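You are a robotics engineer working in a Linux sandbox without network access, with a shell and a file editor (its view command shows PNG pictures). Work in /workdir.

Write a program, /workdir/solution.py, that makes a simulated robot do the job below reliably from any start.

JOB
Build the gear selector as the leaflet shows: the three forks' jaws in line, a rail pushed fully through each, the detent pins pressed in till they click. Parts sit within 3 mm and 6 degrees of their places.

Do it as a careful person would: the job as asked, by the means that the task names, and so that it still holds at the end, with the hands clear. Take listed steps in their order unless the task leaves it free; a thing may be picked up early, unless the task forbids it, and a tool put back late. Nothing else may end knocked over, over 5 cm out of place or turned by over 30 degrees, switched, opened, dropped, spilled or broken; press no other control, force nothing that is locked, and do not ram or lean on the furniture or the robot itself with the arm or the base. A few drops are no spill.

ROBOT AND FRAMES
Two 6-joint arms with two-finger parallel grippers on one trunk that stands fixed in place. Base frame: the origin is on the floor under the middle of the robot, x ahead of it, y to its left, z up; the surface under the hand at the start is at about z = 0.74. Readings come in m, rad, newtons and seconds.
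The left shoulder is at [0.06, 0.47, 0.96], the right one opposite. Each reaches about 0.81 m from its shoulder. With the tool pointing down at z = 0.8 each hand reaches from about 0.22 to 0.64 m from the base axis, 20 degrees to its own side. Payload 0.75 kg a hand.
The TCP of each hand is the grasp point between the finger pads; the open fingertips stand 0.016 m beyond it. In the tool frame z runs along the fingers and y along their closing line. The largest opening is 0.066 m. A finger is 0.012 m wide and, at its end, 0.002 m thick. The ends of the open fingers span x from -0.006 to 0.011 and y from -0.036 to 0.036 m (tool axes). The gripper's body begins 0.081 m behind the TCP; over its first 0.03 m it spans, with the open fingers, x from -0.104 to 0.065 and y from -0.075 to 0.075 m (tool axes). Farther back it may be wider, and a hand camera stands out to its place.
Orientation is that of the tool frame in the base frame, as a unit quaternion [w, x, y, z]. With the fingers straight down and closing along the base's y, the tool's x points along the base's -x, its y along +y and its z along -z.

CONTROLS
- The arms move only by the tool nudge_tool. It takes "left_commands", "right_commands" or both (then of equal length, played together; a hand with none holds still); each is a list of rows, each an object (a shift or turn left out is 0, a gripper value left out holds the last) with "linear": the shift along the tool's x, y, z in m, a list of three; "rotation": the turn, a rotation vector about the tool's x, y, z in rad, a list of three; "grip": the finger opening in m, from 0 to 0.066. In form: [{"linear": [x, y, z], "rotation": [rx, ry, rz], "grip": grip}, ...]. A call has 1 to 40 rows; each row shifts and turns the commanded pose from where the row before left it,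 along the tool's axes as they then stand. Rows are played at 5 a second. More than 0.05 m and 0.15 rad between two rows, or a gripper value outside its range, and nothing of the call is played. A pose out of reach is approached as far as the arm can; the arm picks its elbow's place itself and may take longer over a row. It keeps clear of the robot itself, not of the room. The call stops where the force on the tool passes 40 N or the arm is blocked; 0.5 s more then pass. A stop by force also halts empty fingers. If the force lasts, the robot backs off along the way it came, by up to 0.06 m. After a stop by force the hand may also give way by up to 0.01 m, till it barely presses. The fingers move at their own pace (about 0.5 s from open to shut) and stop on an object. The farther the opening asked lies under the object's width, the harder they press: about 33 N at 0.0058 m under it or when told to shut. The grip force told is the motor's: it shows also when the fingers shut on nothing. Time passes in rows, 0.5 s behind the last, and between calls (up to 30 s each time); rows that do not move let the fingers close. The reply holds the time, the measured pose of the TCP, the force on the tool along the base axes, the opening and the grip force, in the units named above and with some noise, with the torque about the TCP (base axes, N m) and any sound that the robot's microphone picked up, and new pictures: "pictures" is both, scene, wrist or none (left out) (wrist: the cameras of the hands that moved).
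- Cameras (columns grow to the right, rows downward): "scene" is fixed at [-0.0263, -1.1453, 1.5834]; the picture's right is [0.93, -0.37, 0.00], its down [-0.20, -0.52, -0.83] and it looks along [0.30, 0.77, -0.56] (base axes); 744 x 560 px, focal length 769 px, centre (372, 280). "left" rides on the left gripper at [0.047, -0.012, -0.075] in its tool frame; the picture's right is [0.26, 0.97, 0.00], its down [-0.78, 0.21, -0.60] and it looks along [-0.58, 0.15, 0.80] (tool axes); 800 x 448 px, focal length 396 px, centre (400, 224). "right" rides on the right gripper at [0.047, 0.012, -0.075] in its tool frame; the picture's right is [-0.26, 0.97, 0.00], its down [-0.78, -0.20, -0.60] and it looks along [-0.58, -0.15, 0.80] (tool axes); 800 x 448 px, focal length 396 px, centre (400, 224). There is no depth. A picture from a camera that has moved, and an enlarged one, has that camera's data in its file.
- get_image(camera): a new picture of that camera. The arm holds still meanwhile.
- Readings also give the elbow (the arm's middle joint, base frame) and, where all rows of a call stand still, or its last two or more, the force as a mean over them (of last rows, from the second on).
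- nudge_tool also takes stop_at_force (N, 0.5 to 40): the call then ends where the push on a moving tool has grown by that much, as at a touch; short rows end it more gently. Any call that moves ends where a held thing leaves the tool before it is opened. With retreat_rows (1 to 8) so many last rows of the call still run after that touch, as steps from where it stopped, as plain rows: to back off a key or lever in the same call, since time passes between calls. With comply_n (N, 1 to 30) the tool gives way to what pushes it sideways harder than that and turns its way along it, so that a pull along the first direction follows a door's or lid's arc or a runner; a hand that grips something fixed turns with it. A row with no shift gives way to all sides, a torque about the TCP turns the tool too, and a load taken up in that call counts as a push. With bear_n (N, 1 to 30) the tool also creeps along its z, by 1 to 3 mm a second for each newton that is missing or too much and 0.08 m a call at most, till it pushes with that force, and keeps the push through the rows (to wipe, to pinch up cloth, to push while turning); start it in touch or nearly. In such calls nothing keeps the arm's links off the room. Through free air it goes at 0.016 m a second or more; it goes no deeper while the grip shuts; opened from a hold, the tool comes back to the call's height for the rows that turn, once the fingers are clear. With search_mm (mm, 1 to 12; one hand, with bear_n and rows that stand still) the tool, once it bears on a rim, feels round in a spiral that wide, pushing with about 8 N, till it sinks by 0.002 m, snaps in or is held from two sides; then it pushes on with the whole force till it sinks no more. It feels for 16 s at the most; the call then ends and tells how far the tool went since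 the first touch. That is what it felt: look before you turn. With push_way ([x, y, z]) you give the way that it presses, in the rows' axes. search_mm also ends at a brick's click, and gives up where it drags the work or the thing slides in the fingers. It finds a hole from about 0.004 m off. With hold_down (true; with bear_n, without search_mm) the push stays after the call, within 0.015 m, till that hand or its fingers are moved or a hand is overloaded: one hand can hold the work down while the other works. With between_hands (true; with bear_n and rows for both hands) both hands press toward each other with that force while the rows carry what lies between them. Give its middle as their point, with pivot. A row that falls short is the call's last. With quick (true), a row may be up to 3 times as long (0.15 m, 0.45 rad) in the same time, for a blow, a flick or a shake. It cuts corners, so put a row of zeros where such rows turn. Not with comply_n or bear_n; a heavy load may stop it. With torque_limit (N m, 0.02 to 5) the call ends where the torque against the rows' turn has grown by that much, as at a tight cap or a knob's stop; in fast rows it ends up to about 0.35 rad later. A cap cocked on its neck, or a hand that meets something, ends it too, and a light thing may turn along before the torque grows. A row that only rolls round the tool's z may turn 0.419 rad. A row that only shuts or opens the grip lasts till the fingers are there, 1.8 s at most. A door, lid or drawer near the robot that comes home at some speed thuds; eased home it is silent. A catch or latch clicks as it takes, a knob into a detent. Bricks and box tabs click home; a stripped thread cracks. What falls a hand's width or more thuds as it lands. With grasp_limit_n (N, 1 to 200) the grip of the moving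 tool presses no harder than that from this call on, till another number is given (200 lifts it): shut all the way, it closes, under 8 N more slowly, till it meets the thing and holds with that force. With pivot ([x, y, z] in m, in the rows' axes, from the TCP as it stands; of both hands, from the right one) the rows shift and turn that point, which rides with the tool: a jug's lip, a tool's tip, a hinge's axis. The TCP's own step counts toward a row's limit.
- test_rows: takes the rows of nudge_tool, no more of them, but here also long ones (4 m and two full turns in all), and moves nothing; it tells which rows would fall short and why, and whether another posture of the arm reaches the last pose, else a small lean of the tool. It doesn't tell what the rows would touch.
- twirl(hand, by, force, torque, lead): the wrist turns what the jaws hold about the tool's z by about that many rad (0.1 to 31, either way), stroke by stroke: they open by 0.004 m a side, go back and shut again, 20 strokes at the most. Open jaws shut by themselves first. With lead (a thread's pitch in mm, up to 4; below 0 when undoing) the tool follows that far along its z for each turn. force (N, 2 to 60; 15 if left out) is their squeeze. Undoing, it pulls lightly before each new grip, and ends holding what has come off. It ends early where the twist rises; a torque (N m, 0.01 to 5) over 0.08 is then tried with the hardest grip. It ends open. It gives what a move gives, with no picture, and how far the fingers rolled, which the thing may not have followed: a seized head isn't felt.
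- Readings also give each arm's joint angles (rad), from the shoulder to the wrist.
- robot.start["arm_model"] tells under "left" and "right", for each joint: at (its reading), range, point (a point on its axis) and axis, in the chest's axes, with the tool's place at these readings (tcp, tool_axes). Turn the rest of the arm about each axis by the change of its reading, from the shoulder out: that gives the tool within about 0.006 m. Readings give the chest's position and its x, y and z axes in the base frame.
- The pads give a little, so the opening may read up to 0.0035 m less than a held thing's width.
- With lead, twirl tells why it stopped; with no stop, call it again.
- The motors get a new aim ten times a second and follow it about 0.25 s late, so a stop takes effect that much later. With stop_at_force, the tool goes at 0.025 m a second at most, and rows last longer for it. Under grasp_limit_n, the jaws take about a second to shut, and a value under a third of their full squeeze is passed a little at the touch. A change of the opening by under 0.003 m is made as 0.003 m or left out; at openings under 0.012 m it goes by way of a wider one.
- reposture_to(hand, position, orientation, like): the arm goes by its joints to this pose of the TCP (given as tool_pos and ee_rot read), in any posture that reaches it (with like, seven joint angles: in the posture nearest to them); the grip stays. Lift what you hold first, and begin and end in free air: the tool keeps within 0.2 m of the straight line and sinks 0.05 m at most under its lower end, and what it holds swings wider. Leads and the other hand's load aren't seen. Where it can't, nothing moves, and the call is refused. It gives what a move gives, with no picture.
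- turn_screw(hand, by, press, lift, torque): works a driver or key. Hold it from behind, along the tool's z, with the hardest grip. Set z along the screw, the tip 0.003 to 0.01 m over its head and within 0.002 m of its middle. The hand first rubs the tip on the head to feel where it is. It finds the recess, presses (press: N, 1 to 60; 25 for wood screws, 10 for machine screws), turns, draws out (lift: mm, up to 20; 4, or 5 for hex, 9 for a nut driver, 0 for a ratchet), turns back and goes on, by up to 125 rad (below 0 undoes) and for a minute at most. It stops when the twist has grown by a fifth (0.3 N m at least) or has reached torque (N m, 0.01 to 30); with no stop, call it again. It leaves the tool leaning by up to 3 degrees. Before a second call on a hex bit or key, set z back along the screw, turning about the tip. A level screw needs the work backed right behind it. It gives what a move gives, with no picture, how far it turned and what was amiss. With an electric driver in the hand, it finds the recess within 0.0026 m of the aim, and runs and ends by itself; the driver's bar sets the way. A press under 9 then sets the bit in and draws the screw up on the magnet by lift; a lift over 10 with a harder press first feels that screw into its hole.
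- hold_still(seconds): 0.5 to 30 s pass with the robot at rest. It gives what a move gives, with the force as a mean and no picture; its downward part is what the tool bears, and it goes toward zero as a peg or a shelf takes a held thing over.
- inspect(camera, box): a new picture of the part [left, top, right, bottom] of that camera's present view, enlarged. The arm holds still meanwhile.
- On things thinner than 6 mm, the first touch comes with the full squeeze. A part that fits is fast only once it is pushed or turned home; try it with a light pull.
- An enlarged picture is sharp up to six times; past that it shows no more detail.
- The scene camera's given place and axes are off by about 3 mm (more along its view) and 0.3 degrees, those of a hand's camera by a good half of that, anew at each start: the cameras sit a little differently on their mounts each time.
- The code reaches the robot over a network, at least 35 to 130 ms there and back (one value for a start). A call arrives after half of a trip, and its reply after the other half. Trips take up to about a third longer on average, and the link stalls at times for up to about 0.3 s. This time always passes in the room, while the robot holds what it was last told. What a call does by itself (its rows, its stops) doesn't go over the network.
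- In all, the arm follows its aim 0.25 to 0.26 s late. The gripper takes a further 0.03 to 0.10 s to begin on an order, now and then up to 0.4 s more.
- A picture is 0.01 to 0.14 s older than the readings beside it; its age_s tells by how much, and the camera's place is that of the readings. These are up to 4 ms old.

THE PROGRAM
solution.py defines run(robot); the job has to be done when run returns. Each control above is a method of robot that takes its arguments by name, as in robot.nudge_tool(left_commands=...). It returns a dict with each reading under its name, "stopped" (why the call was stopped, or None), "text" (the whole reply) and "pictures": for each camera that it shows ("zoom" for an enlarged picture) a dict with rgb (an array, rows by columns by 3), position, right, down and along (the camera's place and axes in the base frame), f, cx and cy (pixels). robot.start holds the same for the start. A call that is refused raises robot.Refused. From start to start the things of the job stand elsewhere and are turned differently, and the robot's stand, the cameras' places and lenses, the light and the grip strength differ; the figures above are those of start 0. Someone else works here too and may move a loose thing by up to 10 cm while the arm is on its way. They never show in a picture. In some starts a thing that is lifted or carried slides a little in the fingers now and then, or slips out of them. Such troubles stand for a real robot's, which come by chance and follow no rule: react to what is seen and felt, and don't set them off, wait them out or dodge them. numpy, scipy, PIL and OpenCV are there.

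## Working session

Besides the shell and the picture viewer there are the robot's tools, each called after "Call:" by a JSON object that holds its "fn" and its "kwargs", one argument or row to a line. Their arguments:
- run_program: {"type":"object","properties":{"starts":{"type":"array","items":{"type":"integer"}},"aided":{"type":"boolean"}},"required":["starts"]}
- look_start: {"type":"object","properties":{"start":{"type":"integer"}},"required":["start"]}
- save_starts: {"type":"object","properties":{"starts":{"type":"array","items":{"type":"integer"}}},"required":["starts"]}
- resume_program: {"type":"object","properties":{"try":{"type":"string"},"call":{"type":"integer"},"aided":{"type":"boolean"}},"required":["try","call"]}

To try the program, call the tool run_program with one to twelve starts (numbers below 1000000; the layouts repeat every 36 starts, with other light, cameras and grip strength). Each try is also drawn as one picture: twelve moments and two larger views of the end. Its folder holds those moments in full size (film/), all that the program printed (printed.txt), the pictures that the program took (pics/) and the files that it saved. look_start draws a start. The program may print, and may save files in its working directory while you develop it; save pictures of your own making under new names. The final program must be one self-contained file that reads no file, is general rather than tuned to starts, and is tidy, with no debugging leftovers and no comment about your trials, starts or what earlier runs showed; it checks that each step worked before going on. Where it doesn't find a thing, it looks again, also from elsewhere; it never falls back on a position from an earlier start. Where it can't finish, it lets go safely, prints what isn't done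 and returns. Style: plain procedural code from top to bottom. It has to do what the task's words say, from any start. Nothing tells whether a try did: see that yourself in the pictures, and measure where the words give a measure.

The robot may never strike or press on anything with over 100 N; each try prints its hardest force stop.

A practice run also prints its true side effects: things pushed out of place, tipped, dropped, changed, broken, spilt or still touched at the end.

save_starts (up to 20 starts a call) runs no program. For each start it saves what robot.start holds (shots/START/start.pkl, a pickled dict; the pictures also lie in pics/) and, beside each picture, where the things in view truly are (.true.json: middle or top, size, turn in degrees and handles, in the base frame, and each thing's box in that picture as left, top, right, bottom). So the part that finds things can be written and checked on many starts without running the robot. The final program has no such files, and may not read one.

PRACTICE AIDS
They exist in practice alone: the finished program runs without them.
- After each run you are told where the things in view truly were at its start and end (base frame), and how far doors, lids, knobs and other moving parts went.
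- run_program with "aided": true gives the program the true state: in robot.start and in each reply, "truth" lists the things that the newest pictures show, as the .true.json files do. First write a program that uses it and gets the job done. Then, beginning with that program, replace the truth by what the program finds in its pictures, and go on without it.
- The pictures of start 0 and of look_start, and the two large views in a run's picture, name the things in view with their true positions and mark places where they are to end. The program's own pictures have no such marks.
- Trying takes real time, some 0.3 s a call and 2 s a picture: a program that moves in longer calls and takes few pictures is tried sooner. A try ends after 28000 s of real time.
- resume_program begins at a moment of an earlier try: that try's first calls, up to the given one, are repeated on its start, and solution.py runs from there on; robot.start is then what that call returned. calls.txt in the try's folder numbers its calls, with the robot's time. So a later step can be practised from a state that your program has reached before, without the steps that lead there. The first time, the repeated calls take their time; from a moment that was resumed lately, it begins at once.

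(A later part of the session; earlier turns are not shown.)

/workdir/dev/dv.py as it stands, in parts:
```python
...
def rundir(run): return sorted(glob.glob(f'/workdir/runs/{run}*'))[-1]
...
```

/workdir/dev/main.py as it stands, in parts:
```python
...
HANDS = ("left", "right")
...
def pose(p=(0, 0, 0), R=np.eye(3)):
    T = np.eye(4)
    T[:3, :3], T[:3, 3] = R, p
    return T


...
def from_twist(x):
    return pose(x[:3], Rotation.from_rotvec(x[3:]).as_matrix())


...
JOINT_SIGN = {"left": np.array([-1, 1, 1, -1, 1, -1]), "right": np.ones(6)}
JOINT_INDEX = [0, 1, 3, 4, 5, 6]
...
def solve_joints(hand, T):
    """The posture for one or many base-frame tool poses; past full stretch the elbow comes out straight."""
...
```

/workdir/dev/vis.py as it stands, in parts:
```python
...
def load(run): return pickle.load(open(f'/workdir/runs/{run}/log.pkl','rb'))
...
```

```bash
cd /workdir; grep -v "^  view" runs/015_start16/log.txt | grep -v "    step" | cut -c1-170; grep "^  view" runs/015_start16/log.txt | tail -42 | awk '{printf "%s %s q%s n%s %s %s | ",$3,substr($4,1,1),$6,$8,$10,$11}'
```

```text
part cranked fork [145.4 224.   59.8] [-0.01  0.    1.  ] 0.53
part cranked fork [ 85.3 224.1  59.6] [-0.01  0.    1.  ] 0.52
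part straight fork [ 33.6 362.8  55.5] [-0. -0.  1.] 0.51
part pin [163.9 318.4   9.8] [ 0.38 -0.92 -0.03] 0.60
part pin [144.7   4.9   9.5] [-0.03  1.   -0.01] 0.60
part pin [-120.   168.7    8.9] [-0.73 -0.68 -0.02] 0.53
part rail [ 259.2 -328.6    6.7] [ 0.91  0.42 -0.  ] 0.58
part rail [ -53.9 -136.1   15.4] [ 0.71 -0.7  -0.09] 0.53
part rail [ 178.2 -138.4   14.1] [ 0.09 -1.    0.04] 0.45
MOVE cra l c2.5(0.4+1.6) w10 tilt 30/29 34
confirm cranked fork q 0.48 n 320 newest 0.48 n 320 [-1.34 -0.11  0.87 -0.16 -0.38  0.35]
confirm cranked fork q 0.30 n 496 newest 0.31 n 176 [ 1.67  0.84  1.91 -0.99  0.34 -0.85]
grip cranked fork 10.200000000000001 10.6 [ 0.91  1.8   0.17 -0.29  0.44 -0.26]
held cranked fork q 0.54 n 190 doubt 0.30 [-3.18 -0.98  8.96  2.16 -0.06 -0.07]
held cranked fork q 0.54 n 522 doubt 0.12 [-1.56 -1.8   1.12  0.65 -1.3  -0.03]
left 0.7878031404997046
confirm cranked fork q 0.51 n 626 newest 0.59 n 310 [ 0.07  4.42  0.66  0.87 -0.14 -0.18]
rests [-0.32 -0.01 -0.11 -0.   -0.17 -0.06]
MOVE str l c5.0(0.9+3.7) w10 tilt 44/45 81
confirm straight fork q 0.42 n 326 newest 0.42 n 326 [ 0.51 -0.02  0.21  0.23  0.03  0.07]
confirm straight fork q 0.41 n 509 newest 0.47 n 183 [-0.61 -0.18  0.53 -0.09  0.38  0.03]
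grip straight fork 10.200000000000001 10.6 [ 0.32  0.6   1.02 -0.2   0.14 -0.3 ]
held straight fork q 0.41 n 155 doubt 0.37 [ 0.1  -0.17 -0.95 -0.28  0.22  0.23]
held straight fork q 0.49 n 464 doubt 0.18 [-2.18  0.23 -2.22 -0.15  0.06 -0.02]
left 1.6384060436022025
confirm straight fork q 0.52 n 488 newest 0.58 n 309 [ 0.1  -1.09 -1.78 -0.06  0.04 -0.34]
rests [ 0.58  0.26  0.71 -0.02  0.18 -0.43]
MOVE cra l RELAY c4.5(0.5+1.4) w10 tilt 30/29 129
confirm cranked fork q 0.50 n 316 newest 0.50 n 316 [ 0.06  0.22  0.13  0.34 -0.31  0.12]
confirm cranked fork q 0.38 n 500 newest 0.44 n 180 [ 0.59  1.41  0.67 -0.46  0.43  0.17]
grip cranked fork 10.200000000000001 10.6 [ 1.09  0.12  0.16 -0.06 -0.03 -0.2 ]
held cranked fork q 0.58 n 176 doubt 0.21 [ 1.53 -0.69 -2.43 -1.12  0.37 -0.39]
held cranked fork q 0.40 n 527 doubt 0.17 [ 2.17 -1.17 -1.41 -0.91  0.66  0.07]
left 1.9981276572705298
confirm cranked fork q 0.42 n 718 newest 0.48 n 358 [ 0.07  1.12 -0.53 -0.35 -0.16  0.33]
rests [-0.26  0.39  0.22 -0.45 -0.13  0.24]
MOVE cra r c2.0(0.3+1.3) w10 tilt 0/0 177
confirm cranked fork q 0.52 n 242 newest 0.52 n 242 [ 0.65 -0.21 -0.31  0.28  0.02  0.36]
confirm cranked fork q 0.55 n 536 newest 0.58 n 295 [-0.81  0.29  0.42  0.28  0.2   0.14]
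grip cranked fork 10.200000000000001 10.6 [ 1.39 -0.17 -0.23  0.11 -0.28 -0.23]
held cranked fork q 0.47 n 513 doubt 0.20 [-1.11 -0.73 -0.78 -0.21 -0.32 -0.38]
held cranked fork q 0.36 n 825 doubt 0.13 [-1.36  0.72 -2.44 -0.01  0.4   0.2 ]
left 2.596207441838544
confirm cranked fork q 0.46 n 898 newest 0.43 n 317 [ 0.98  0.13 -2.87 -0.23  0.01 -0.25]
rests [ 0.26  0.15  0.22 -0.27  0.09 -0.22]
MOVE rai r c2.2(0.8+1.4) w12 tilt 14/14 225
confirm rail q 0.40 n 119 newest 0.39 n 120 [ -0.1    3.29   4.11 -11.91  -3.94  -0.  ]
TROUBLE the rail lies otherwise than planned
MOVE rai r c2.5(0.8+1.7) w12 tilt 15/0 228
confirm rail q 0.48 n 199 newest 0.49 n 201 [-0.18 -0.08  2.95  2.31 -1.24 -0.  ]
TROUBLE the rail lies otherwise than planned
MOVE rai r c2.5(0.8+1.7) w12 tilt 15/0 231
confirm rail q 0.49 n 201 newest 0.49 n 201 [-0.4  -0.33  1.44  0.43 -0.43 -0.  ]
confirm rail q 0.55 n 347 newest 0.56 n 143 [ 0.85  0.84 -3.27  0.78 -0.81 -0.  ]
grip rail 11.2 12 [-1.36 -1.14  2.2   0.2   0.05 -0.01]
held rail q 0.50 n 214 doubt 0.20 [ 1.04 -0.77 -2.48  0.01  3.08 -0.18]
held rail q 0.48 n 354 doubt 0.24 [-0.22 -0.36 -2.06 -0.27  3.35 -0.29]
left -0.08709170852489478
confirm rail q 0.51 n 301 newest 0.59 n 97 [ 0.3   1.13 -1.16  0.25  0.33 -0.  ]
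rests [-0.21  0.11 -1.    0.09  0.19  0.06]
PUSH 294
confirm rail q 0.71 n 118 newest 0.71 n 118 [ 2.17 -4.01 -0.18 -1.18 -0.69 -0.  ]
Traceback (most recent call last):
  File "/workdir/dev/x5.py", line 16, in body
    if place.kind=='rail': LOG('PUSH',len(robot.calls)); push_rail(m.part,place)
                                                         ~~~~~~~~~^^^^^^^^^^^^^^
  File "/workdir/dev/main.py", line 1591, in push_rail
    approach(part, Record(hand=hand, grasp=hold.grasp, T=part.T, opening=hold.grasp.width + TAKING[0]))
    ~~~~~~~~^^^^^^^^^^^^^^^^^^^^^^^^^^^^^^^^^^^^^^^^^^^^^^^^^^^^^^^^^^^^^^^^^^^^^^^^^^^^^^^^^^^^^^^^^^^
  File "/workdir/dev/main.py", line 1483, in approach
    raise Trouble(f"the {part.kind} lies otherwise than planned")
main.Trouble: the rail lies otherwise than planned

37 l q0.55 n411 2.4mm 0.20deg | 53 l q0.46 n450 0.8mm 0.10deg | 54 s q0.54 n621 0.5mm 0.03deg | 56 r q0.58 n619 0.6mm 0.10deg | 75 s q0.53 n711 0.7mm 0.02deg | 76 l q0.49 n587 0.7mm 0.07deg | 78 r q0.63 n979 0.7mm 0.14deg | 82 l q0.56 n855 2.6mm 0.26deg | 85 l q0.45 n26 0.0mm 0.00deg | 101 l q0.57 n212 0.5mm 0.12deg | 102 s q0.55 n358 1.0mm 0.04deg | 104 r q0.65 n699 0.3mm 0.06deg | 123 s q0.56 n530 1.2mm 0.05deg | 124 l q0.59 n268 0.8mm 0.08deg | 126 r q0.68 n819 0.5mm 0.04deg | 130 l q0.46 n330 1.5mm 0.20deg | 132 l q0.51 n435 1.4mm 0.14deg | 147 l q0.43 n230 0.9mm 0.07deg | 148 s q0.51 n631 0.4mm 0.02deg | 150 r q0.50 n627 1.3mm 0.04deg | 170 s q0.53 n678 0.5mm 0.02deg | 171 l q0.55 n95 0.7mm 0.04deg | 173 r q0.60 n517 0.4mm 0.18deg | 178 r q0.65 n807 0.5mm 0.11deg | 180 r q0.71 n282 1.4mm 0.08deg | 195 r q0.70 n217 0.5mm 0.02deg | 196 s q0.58 n413 0.4mm 0.02deg | 199 l q0.44 n481 1.0mm 0.17deg | 218 s q0.56 n550 1.0mm 0.04deg | 219 r q0.69 n336 0.5mm 0.02deg | 221 l q0.48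 n699 0.3mm 0.11deg | 226 r q0.65 n153 1.3mm 0.20deg | 229 r q0.65 n276 0.9mm 0.27deg | 232 r q0.67 n296 0.7mm 0.21deg | 235 r q0.69 n253 1.1mm 0.30deg | 250 r q0.65 n110 0.2mm 0.09deg | 251 s q0.73 n317 0.4mm 0.01deg | 254 l q0.49 n585 0.8mm 0.14deg | 290 s q0.61 n648 1.0mm 0.04deg | 291 r q0.62 n823 0.3mm 0.08deg | 293 l q0.44 n853 0.8mm 0.14deg | 298 r q0.67 n717 0.3mm 0.07deg | 
```

View /workdir/runs/015_start2/film.png

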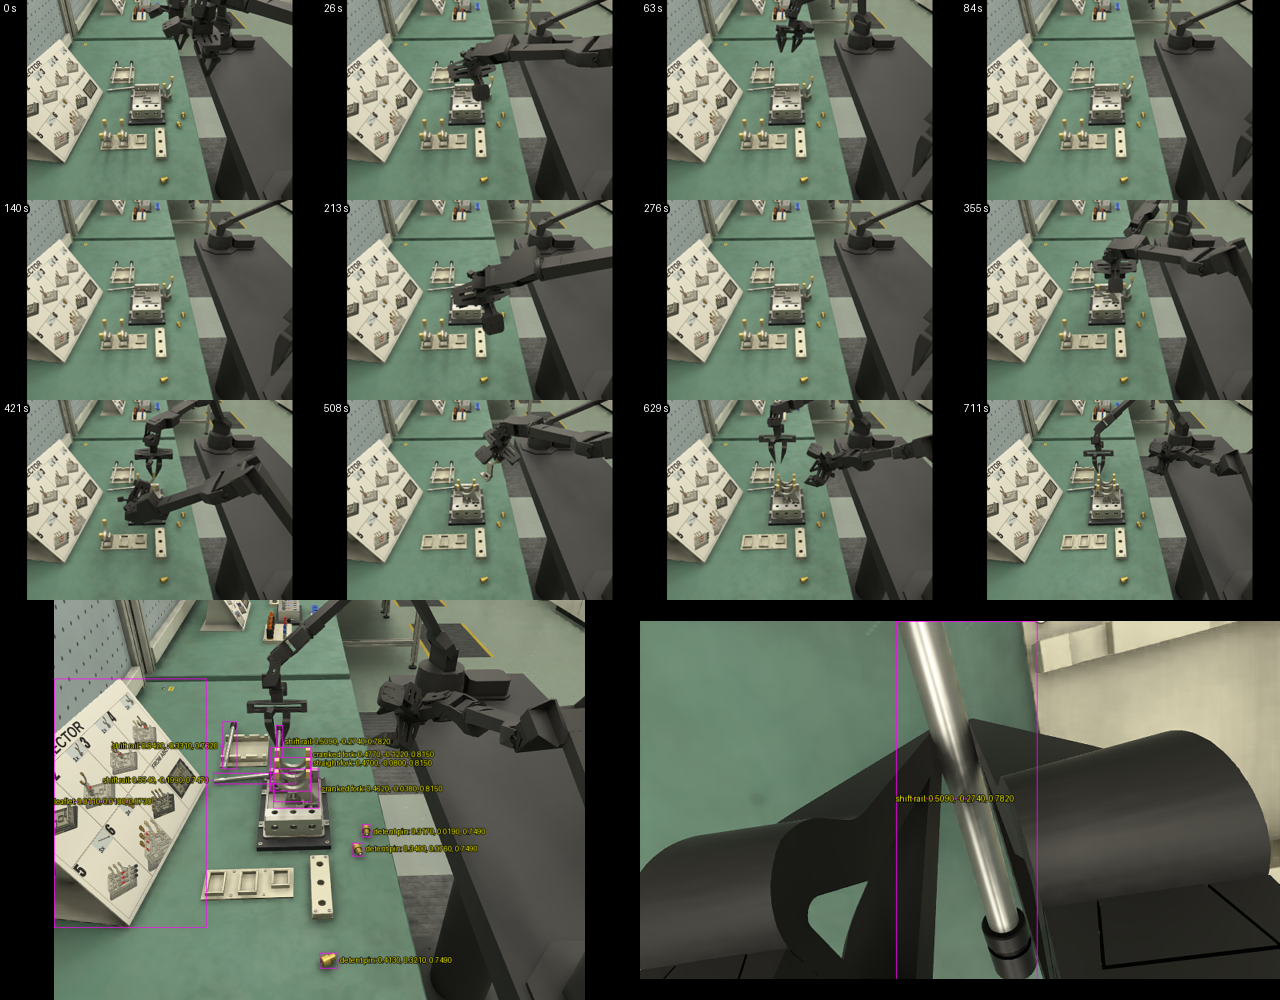

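```bash
cd /workdir; grep -v "^  view" runs/015_start16/log.txt | sed -n '23,45p' | cut -c1-150; echo; grep -v "^  view" runs/015_start2/log.txt | sed -n '/MOVE rai/,$p' | cut -c1-150 | grep -v "^  File\|^    [a-z_]*(\|~~"
```

```text
grip cranked fork 10.200000000000001 10.6 [ 0.91  1.8   0.17 -0.29  0.44 -0.26]
held cranked fork q 0.54 n 190 doubt 0.30 [-3.18 -0.98  8.96  2.16 -0.06 -0.07]
held cranked fork q 0.54 n 522 doubt 0.12 [-1.56 -1.8   1.12  0.65 -1.3  -0.03]
    step 58 asked 14.8 left 16.0 side [ 0.1 -0.8  0. ] rot [-0. -3. -1.] F [  9. -13.  -2.]  
    step 59 asked 11.8 left 10.0 side [-0.2  1.   0. ] rot [-2.  1. -1.] F [ 2. -2.  2.]  
    step 60 asked 8.8 left 6.9 side [0.4 0.2 0. ] rot [ 2.  5. -0.] F [-9. 12. -2.]  
    step 61 asked 5.8 left 6.1 side [ 0.8 -0.1  0. ] rot [2. 1. 2.] F [  9. -14.  -2.]  
    step 62 asked 2.8 left 5.3 side [0.8 0.1 0. ] rot [0. 0. 4.] F [  9. -12.  -2.]  
    step 63 asked -0.2 left -1.7 side [-2.1 -0.9  0. ] rot [-3. -0. -2.] F [0. 0. 1.]  
    step 64 asked 8.3 left 7.0 side [0.9 0.7 0. ] rot [ 3. -2.  3.] F [-8. 11. -0.]  
    step 65 asked 6.3 left 5.3 side [0.7 0.8 0. ] rot [-1. -2. -1.] F [ 2. -2.  2.]  
    step 66 asked 4.3 left 1.3 side [0.7 0.7 0. ] rot [4. 4. 1.] F [-8. 12. -1.]  
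    step 67 asked 2.3 left 2.4 side [1.2 0.7 0. ] rot [-3. -2.  4.] F [ 10. -12.  -3.]  
    step 68 asked 0.3 left 0.9 side [1. 0. 0.] rot [ 2. -3. -3.] F [-6.  8.  2.]  
    step 69 asked -1.7 left 1.0 side [ 0.8 -0.2  0. ] rot [ 1. -2. -3.] F [-2.  4.  5.]  
    step 70 asked -3.7 left 0.7 side [ 1.1 -1.4  0. ] rot [-7. -1.  2.] F [ 3. -2.  7.]  
    step 71 asked -5.7 left 0.8 side [ 0.1 -3.4  0. ] rot [-16.  -3.   1.] F [ 6. -7. 10.]  
left 0.7878031404997046
confirm cranked fork q 0.51 n 626 newest 0.59 n 310 [ 0.07  4.42  0.66  0.87 -0.14 -0.18]
rests [-0.32 -0.01 -0.11 -0.   -0.17 -0.06]
MOVE str l c5.0(0.9+3.7) w10 tilt 44/45 81
confirm straight fork q 0.42 n 326 newest 0.42 n 326 [ 0.51 -0.02  0.21  0.23  0.03  0.07]
confirm straight fork q 0.41 n 509 newest 0.47 n 183 [-0.61 -0.18  0.53 -0.09  0.38  0.03]

MOVE rai r c2.6(0.4+1.3) w12 tilt 15/14 251
confirm rail q 0.52 n 198 newest 0.52 n 198 [ 0.51 -2.42 -0.89 -1.36 -0.34 -0.  ]
confirm rail q 0.53 n 312 newest 0.56 n 113 [-1.05  3.04  0.89  1.43  0.5  -0.  ]
    step 256 asked 32.7 left 33.8 side [0.4 1.6 0.4] rot [3. 1. 4.] F [ 2. -0.  3.]  
    step 257 asked 28.7 left 28.7 side [ 0.1 -0.2 -0.1] rot [ 0.  0. -3.] F [ 2. -0.  3.]  
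    step 258 asked 24.7 left 24.0 side [-1.4  1.3  0.4] rot [-1.  5.  2.] F [-0. -0.  2.]  
    step 259 asked 20.7 left 19.6 side [-1.  -0.1 -0. ] rot [-2.  4.  2.] F [-1. -1.  3.]  
    step 260 asked 16.7 left 17.2 side [ 0.9 -0.9 -0.2] rot [-4. -4. -4.] F [ 1. -1.  2.]  
    step 261 asked 12.7 left 13.2 side [-0.4  1.7  0.5] rot [ 3. -3.  3.] F [3. 0. 3.]  
    step 262 asked 8.7 left 8.5 side [0.2 1.  0.3] rot [-0. -1. -2.] F [-8. -2.  1.]  
    step 263 asked 4.7 left 4.8 side [1.7 0.4 0.1] rot [ 1. -6. -1.] F [-1. -0.  2.]  
    step 264 asked 0.7 left 1.1 side [ 0.3 -0.3 -0.1] rot [ 0. -0.  1.] F [ 2. -0.  3.]  
    step 265 asked -0.4 left -1.1 side [-1.6  0.8  0.2] rot [-1.  2.  4.] F [2. 0. 2.]  
grip rail 11.4 12 [ 0.59 -0.41  1.6  -0.19 -0.09  0.24]
held rail q 0.46 n 144 doubt 0.99 [ 2.26 -0.28 -3.11  0.04  1.03 -0.15]
held rail q 0.38 n 311 doubt 0.24 [-0.16  0.59  1.54  0.18 -1.67  0.05]
    step 275 asked 18.2 left 18.2 side [-0.2  0.  -2.2] rot [-1. -3.  2.] F [-4. -1.  1.]  
    step 276 asked 15.2 left 15.2 side [0.2 0.  0.5] rot [ 1.  1. -2.] F [ 0. -0. -6.]  
    step 277 asked 12.2 left 13.4 side [-0.2  0.  -0.4] rot [1. 2. 1.] F [-6. -2. -1.]  
    step 278 asked 9.2 left 9.3 side [-0.7  0.  -1.5] rot [1. 3. 2.] F [-7. -2. -1.]  
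    step 279 asked 6.2 left 6.3 side [-0.4  0.  -0.2] rot [-1.  1. -5.] F [-0. -1. -7.]  
    step 280 asked 3.2 left 2.6 side [-0.9  0.   0.3] rot [-0.  0.  0.] F [-5. -2. -1.]  
    step 281 asked 0.7 left -0.4 side [-0.7  0.  -0.4] rot [ 0.  1. -0.] F [-7. -2. -0.]  
    step 282 asked 105.6 left 107.9 side [-0.3  0.  -1.1] rot [-1.  2. -2.] F [-8. -3. -1.]  
    step 283 asked 99.6 left 107.1 side [ 0.5  0.  -1.2] rot [-8. -1.  2.] F [-8. -7.  1.]  
    step 284 asked 93.6 left 107.5 side [ 1.1  0.  -1.8] rot [-16.  -0.   1.] F [ -8. -11.   0.]  
left 107.53136320549245
TROUBLE the rail doesn't go in
Traceback (most recent call last):
main.Trouble: the rail doesn't go in
```

```bash
cd /workdir; cat >> dev/dv.py <<'EOF'
def joint_log(run):
    """per nudge/reposture call: (call, hand, aim, reading before, reading after, rows, reply text)"""
    d=pickle.load(open(rundir(run)+'/rec.pkl','rb')); out=[]; cmd={}; rd=lambda r,h: np.array(r[h+'_joint angles'])[JOINT_INDEX]*JOINT_SIGN[h]
    last={h:rd(d['start'],h) for h in HANDS}
    for i,(name,k,r) in enumerate(d['calls']):
        if not isinstance(r,dict): continue
        if name=='reposture_to':
            w,x,y,z=k['orientation']; cmd[k['hand']]=pose(np.array(k['position'])*1e3,Rotation.from_quat([x,y,z,w]).as_matrix())
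        if name=='nudge_tool':
            for h in HANDS:
                if h+'_commands' in k and h in cmd:
                    for row in k[h+'_commands']:
                        cmd[h]=cmd[h]@from_twist(np.r_[np.array(row.get('linear',[0,0,0]))*1e3,row.get('rotation',[0,0,0])])
                    if r['stopped'] or 'bear_n' in k: del cmd[h]
                    else: out.append(Record(call=i,hand=h,aim=solve_joints(h,cmd[h]),before=last[h],after=rd(r,h),rows=len(k[h+'_commands']),opening=r[h+'_opening'],t=r['t'],force=np.array(r[h+'_ft_force'])))
        if 'left_opening' in r: last={h:rd(r,h) for h in HANDS}
    return out
EOF
cd dev; python - <<'EOF'
from dv import *
np.set_printoptions(precision=1,formatter={'float':lambda x:'%6.1f'%x})
L=[e for e in joint_log('015_start16') if e.hand=='left']
for a,b in zip(L,L[1:]):
    if 38<=b.call<=73: print(b.call,b.rows,'daim',(b.aim-a.aim)*1e3,'dq',(b.after-b.before)*1e3,'lag',(b.after-b.aim)*1e3) if abs(b.aim-a.aim).max()<.1 else print(b.call,b.after*57.3)
EOF
```

```text
38 4 daim [  19.7   30.5   36.4   30.1  -69.1  -22.5] dq [  16.0   29.0   28.0   34.0  -71.0  -17.0] lag [  -1.9    2.1    4.9    4.3   -3.0   -3.4]
39 2 daim [   3.8   10.1  -17.3    1.3   -0.0    8.4] dq [   5.0   13.0   -9.0   -4.0    0.0    7.0] lag [  -0.7    5.0   13.2   -1.0   -3.0   -4.8]
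40 2 daim [   2.8    8.3   -4.6   -1.3   -8.6   -6.1] dq [   0.0    8.0   -9.0    0.0    0.0    2.0] lag [  -3.5    4.7    8.9    0.3    5.6    3.3]
41 2 daim [   4.5    9.4   -3.0    1.8   -8.5   -1.8] dq [   5.0    7.0    0.0    2.0  -16.0   -6.0] lag [  -3.0    2.3   11.8    0.4   -1.9   -0.9]
42 2 daim [   3.5   10.8   -5.3    1.7   -3.4    6.3] dq [   6.0   14.0   -7.0   -5.0   -2.0    9.0] lag [  -0.6    5.6   10.1   -6.3   -0.5    1.8]
43 2 daim [   2.2    8.4   -4.2    5.0   -5.1   -5.6] dq [   1.0    6.0   -1.0    8.0    0.0   -2.0] lag [  -1.8    3.2   13.3   -3.3    4.6    5.4]
44 2 daim [   3.2   10.3   -6.8    1.4   -7.4   -2.4] dq [   4.0   10.0   -7.0    0.0  -10.0    0.0] lag [  -0.9    2.8   13.1   -4.7    2.1    7.8]
45 2 daim [   2.7   10.3   -5.7    2.4   -5.3   -2.7] dq [   3.0   12.0   -6.0    4.0   -6.0   -1.0] lag [  -0.6    4.5   12.8   -3.1    1.3    9.5]
46 2 daim [   2.8    9.0   -5.4   -0.0   -4.8   -2.0] dq [   0.0    9.0   -6.0    2.0   -1.0  -13.0] lag [  -3.4    4.5   12.1   -1.1    5.1   -1.5]
47 2 daim [   4.2    9.2   -5.2    0.1   -6.6    9.2] dq [   7.0    9.0   -6.0   -6.0   -7.0   14.0] lag [  -0.6    4.3   11.3   -7.1    4.7    3.3]
48 2 daim [  -3.6    2.2   -0.1    4.6   -1.5   -4.6] dq [  -3.0    3.0   -1.0   14.0   -4.0  -15.0] lag [   0.1    5.1   10.4    2.3    2.2   -7.0]
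49 3 daim [   0.0    0.0    0.0    0.0    0.0    0.0] dq [   0.0    0.0    0.0    0.0   -5.0   -2.0] lag [   0.1    5.1   10.4    2.3   -2.8   -9.0]
50 [ -48.6   35.0   77.6   32.7   48.8  117.3]
51 [ -54.1   41.1   52.6  -14.1   57.7 -115.0]
52 [ -54.6   48.6   50.1  -18.0   58.5 -135.9]
57 3 daim [   6.5  -60.3   36.4  -32.4  -26.9   24.0] dq [   4.0  -12.0   26.0  -30.0  -23.0   18.0] lag [  -2.5   61.8   -2.5    7.3    3.9   -2.4]
58 2 daim [   0.7    1.3   12.1   -4.5  -13.2    7.0] dq [   0.0    0.0    7.0   -2.0  -10.0    5.0] lag [  -3.2   60.5   -7.5    9.8    7.1   -4.4]
59 3 daim [   0.6   53.4    8.5   -3.4   -8.7    4.7] dq [   3.0   -2.0   25.0  -12.0  -19.0   15.0] lag [  -0.8    5.0    8.9    1.2   -3.2    5.9]
60 2 daim [  -4.2    4.6  -12.3    3.0    1.3   -0.5] dq [   0.0   12.0  -14.0    2.0    7.0   -5.0] lag [   3.4   12.5    7.3    0.3    2.5    1.3]
61 3 daim [  -0.9  -50.5   15.6   -0.0  -11.2    3.0] dq [  -1.0    0.0    3.0    3.0   -7.0   -1.0] lag [   3.3   63.0   -5.3    3.3    6.6   -2.7]
62 2 daim [   0.0   -0.4    9.6   -5.7  -10.2    5.8] dq [   0.0   -2.0    7.0   -1.0   -7.0    1.0] lag [   3.3   61.4   -7.9    8.0    9.8   -7.5]
63 3 daim [   0.1   55.9    7.5   -3.8   -9.8    7.0] dq [  -4.0    2.0   21.0   -9.0  -23.0   14.0] lag [  -0.8    7.5    5.6    2.7   -3.4   -0.5]
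64 2 daim [   4.1    5.6   -9.4    2.3   -1.1   -0.1] dq [   4.0    7.0   -4.0    5.0    0.0   -2.0] lag [  -0.9    8.9   11.0    5.4   -2.3   -2.4]
65 2 daim [   0.1    2.3   13.0   -4.6   -8.0    7.6] dq [   1.0    0.0    7.0   -7.0   -7.0   11.0] lag [   0.1    6.6    5.1    3.1   -1.3    1.0]
66 2 daim [  -3.0    3.0   -7.2    0.1   -0.0   -3.9] dq [   0.0    9.0   -5.0    0.0    2.0   -4.0] lag [   3.0   12.6    7.3    3.0    0.7    1.0]
67 3 daim [  -0.8  -52.5   10.8   -3.2  -12.1    6.3] dq [   0.0   -7.0   12.0   -2.0  -14.0    4.0] lag [   3.8   58.1    8.4    4.2   -1.3   -1.4]
68 3 daim [  -0.9   55.2   -1.8    0.0    1.8    1.7] dq [  -1.0    8.0  -12.0    4.0    9.0    2.0] lag [   3.7   10.9   -1.7    8.2    6.0   -1.0]
69 2 daim [  -0.0   -0.1    4.2   -4.3   -7.0    1.6] dq [   0.0    0.0    0.0   -2.0    0.0    0.0] lag [   3.7   11.0   -5.9   10.5   13.0   -2.6]
70 2 daim [   0.0    1.3    5.7   -2.3   -6.3    1.5] dq [   0.0    0.0    4.0   -7.0  -11.0    1.0] lag [   3.7    9.7   -7.6    5.9    8.3   -3.1]
71 2 daim [   0.1    0.8    4.0   -0.1   -1.2    1.2] dq [  -2.0    0.0    3.0   -8.0  -10.0    6.0] lag [   1.6    8.9   -8.6   -2.1   -0.5    1.7]
72 2 daim [   0.1  -28.6   -9.5   -3.5    1.3   -0.4] dq [   0.0    0.0    0.0    3.0    1.0   -4.0] lag [   1.5   37.5    0.9    4.4   -0.8   -1.9]
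73 3 daim [   0.0    0.0    0.0    0.0    0.0    0.0] dq [   0.0   -1.0    7.0   -5.0   -5.0    5.0] lag [   1.5   36.5    7.9   -0.6   -5.8    3.1]
```

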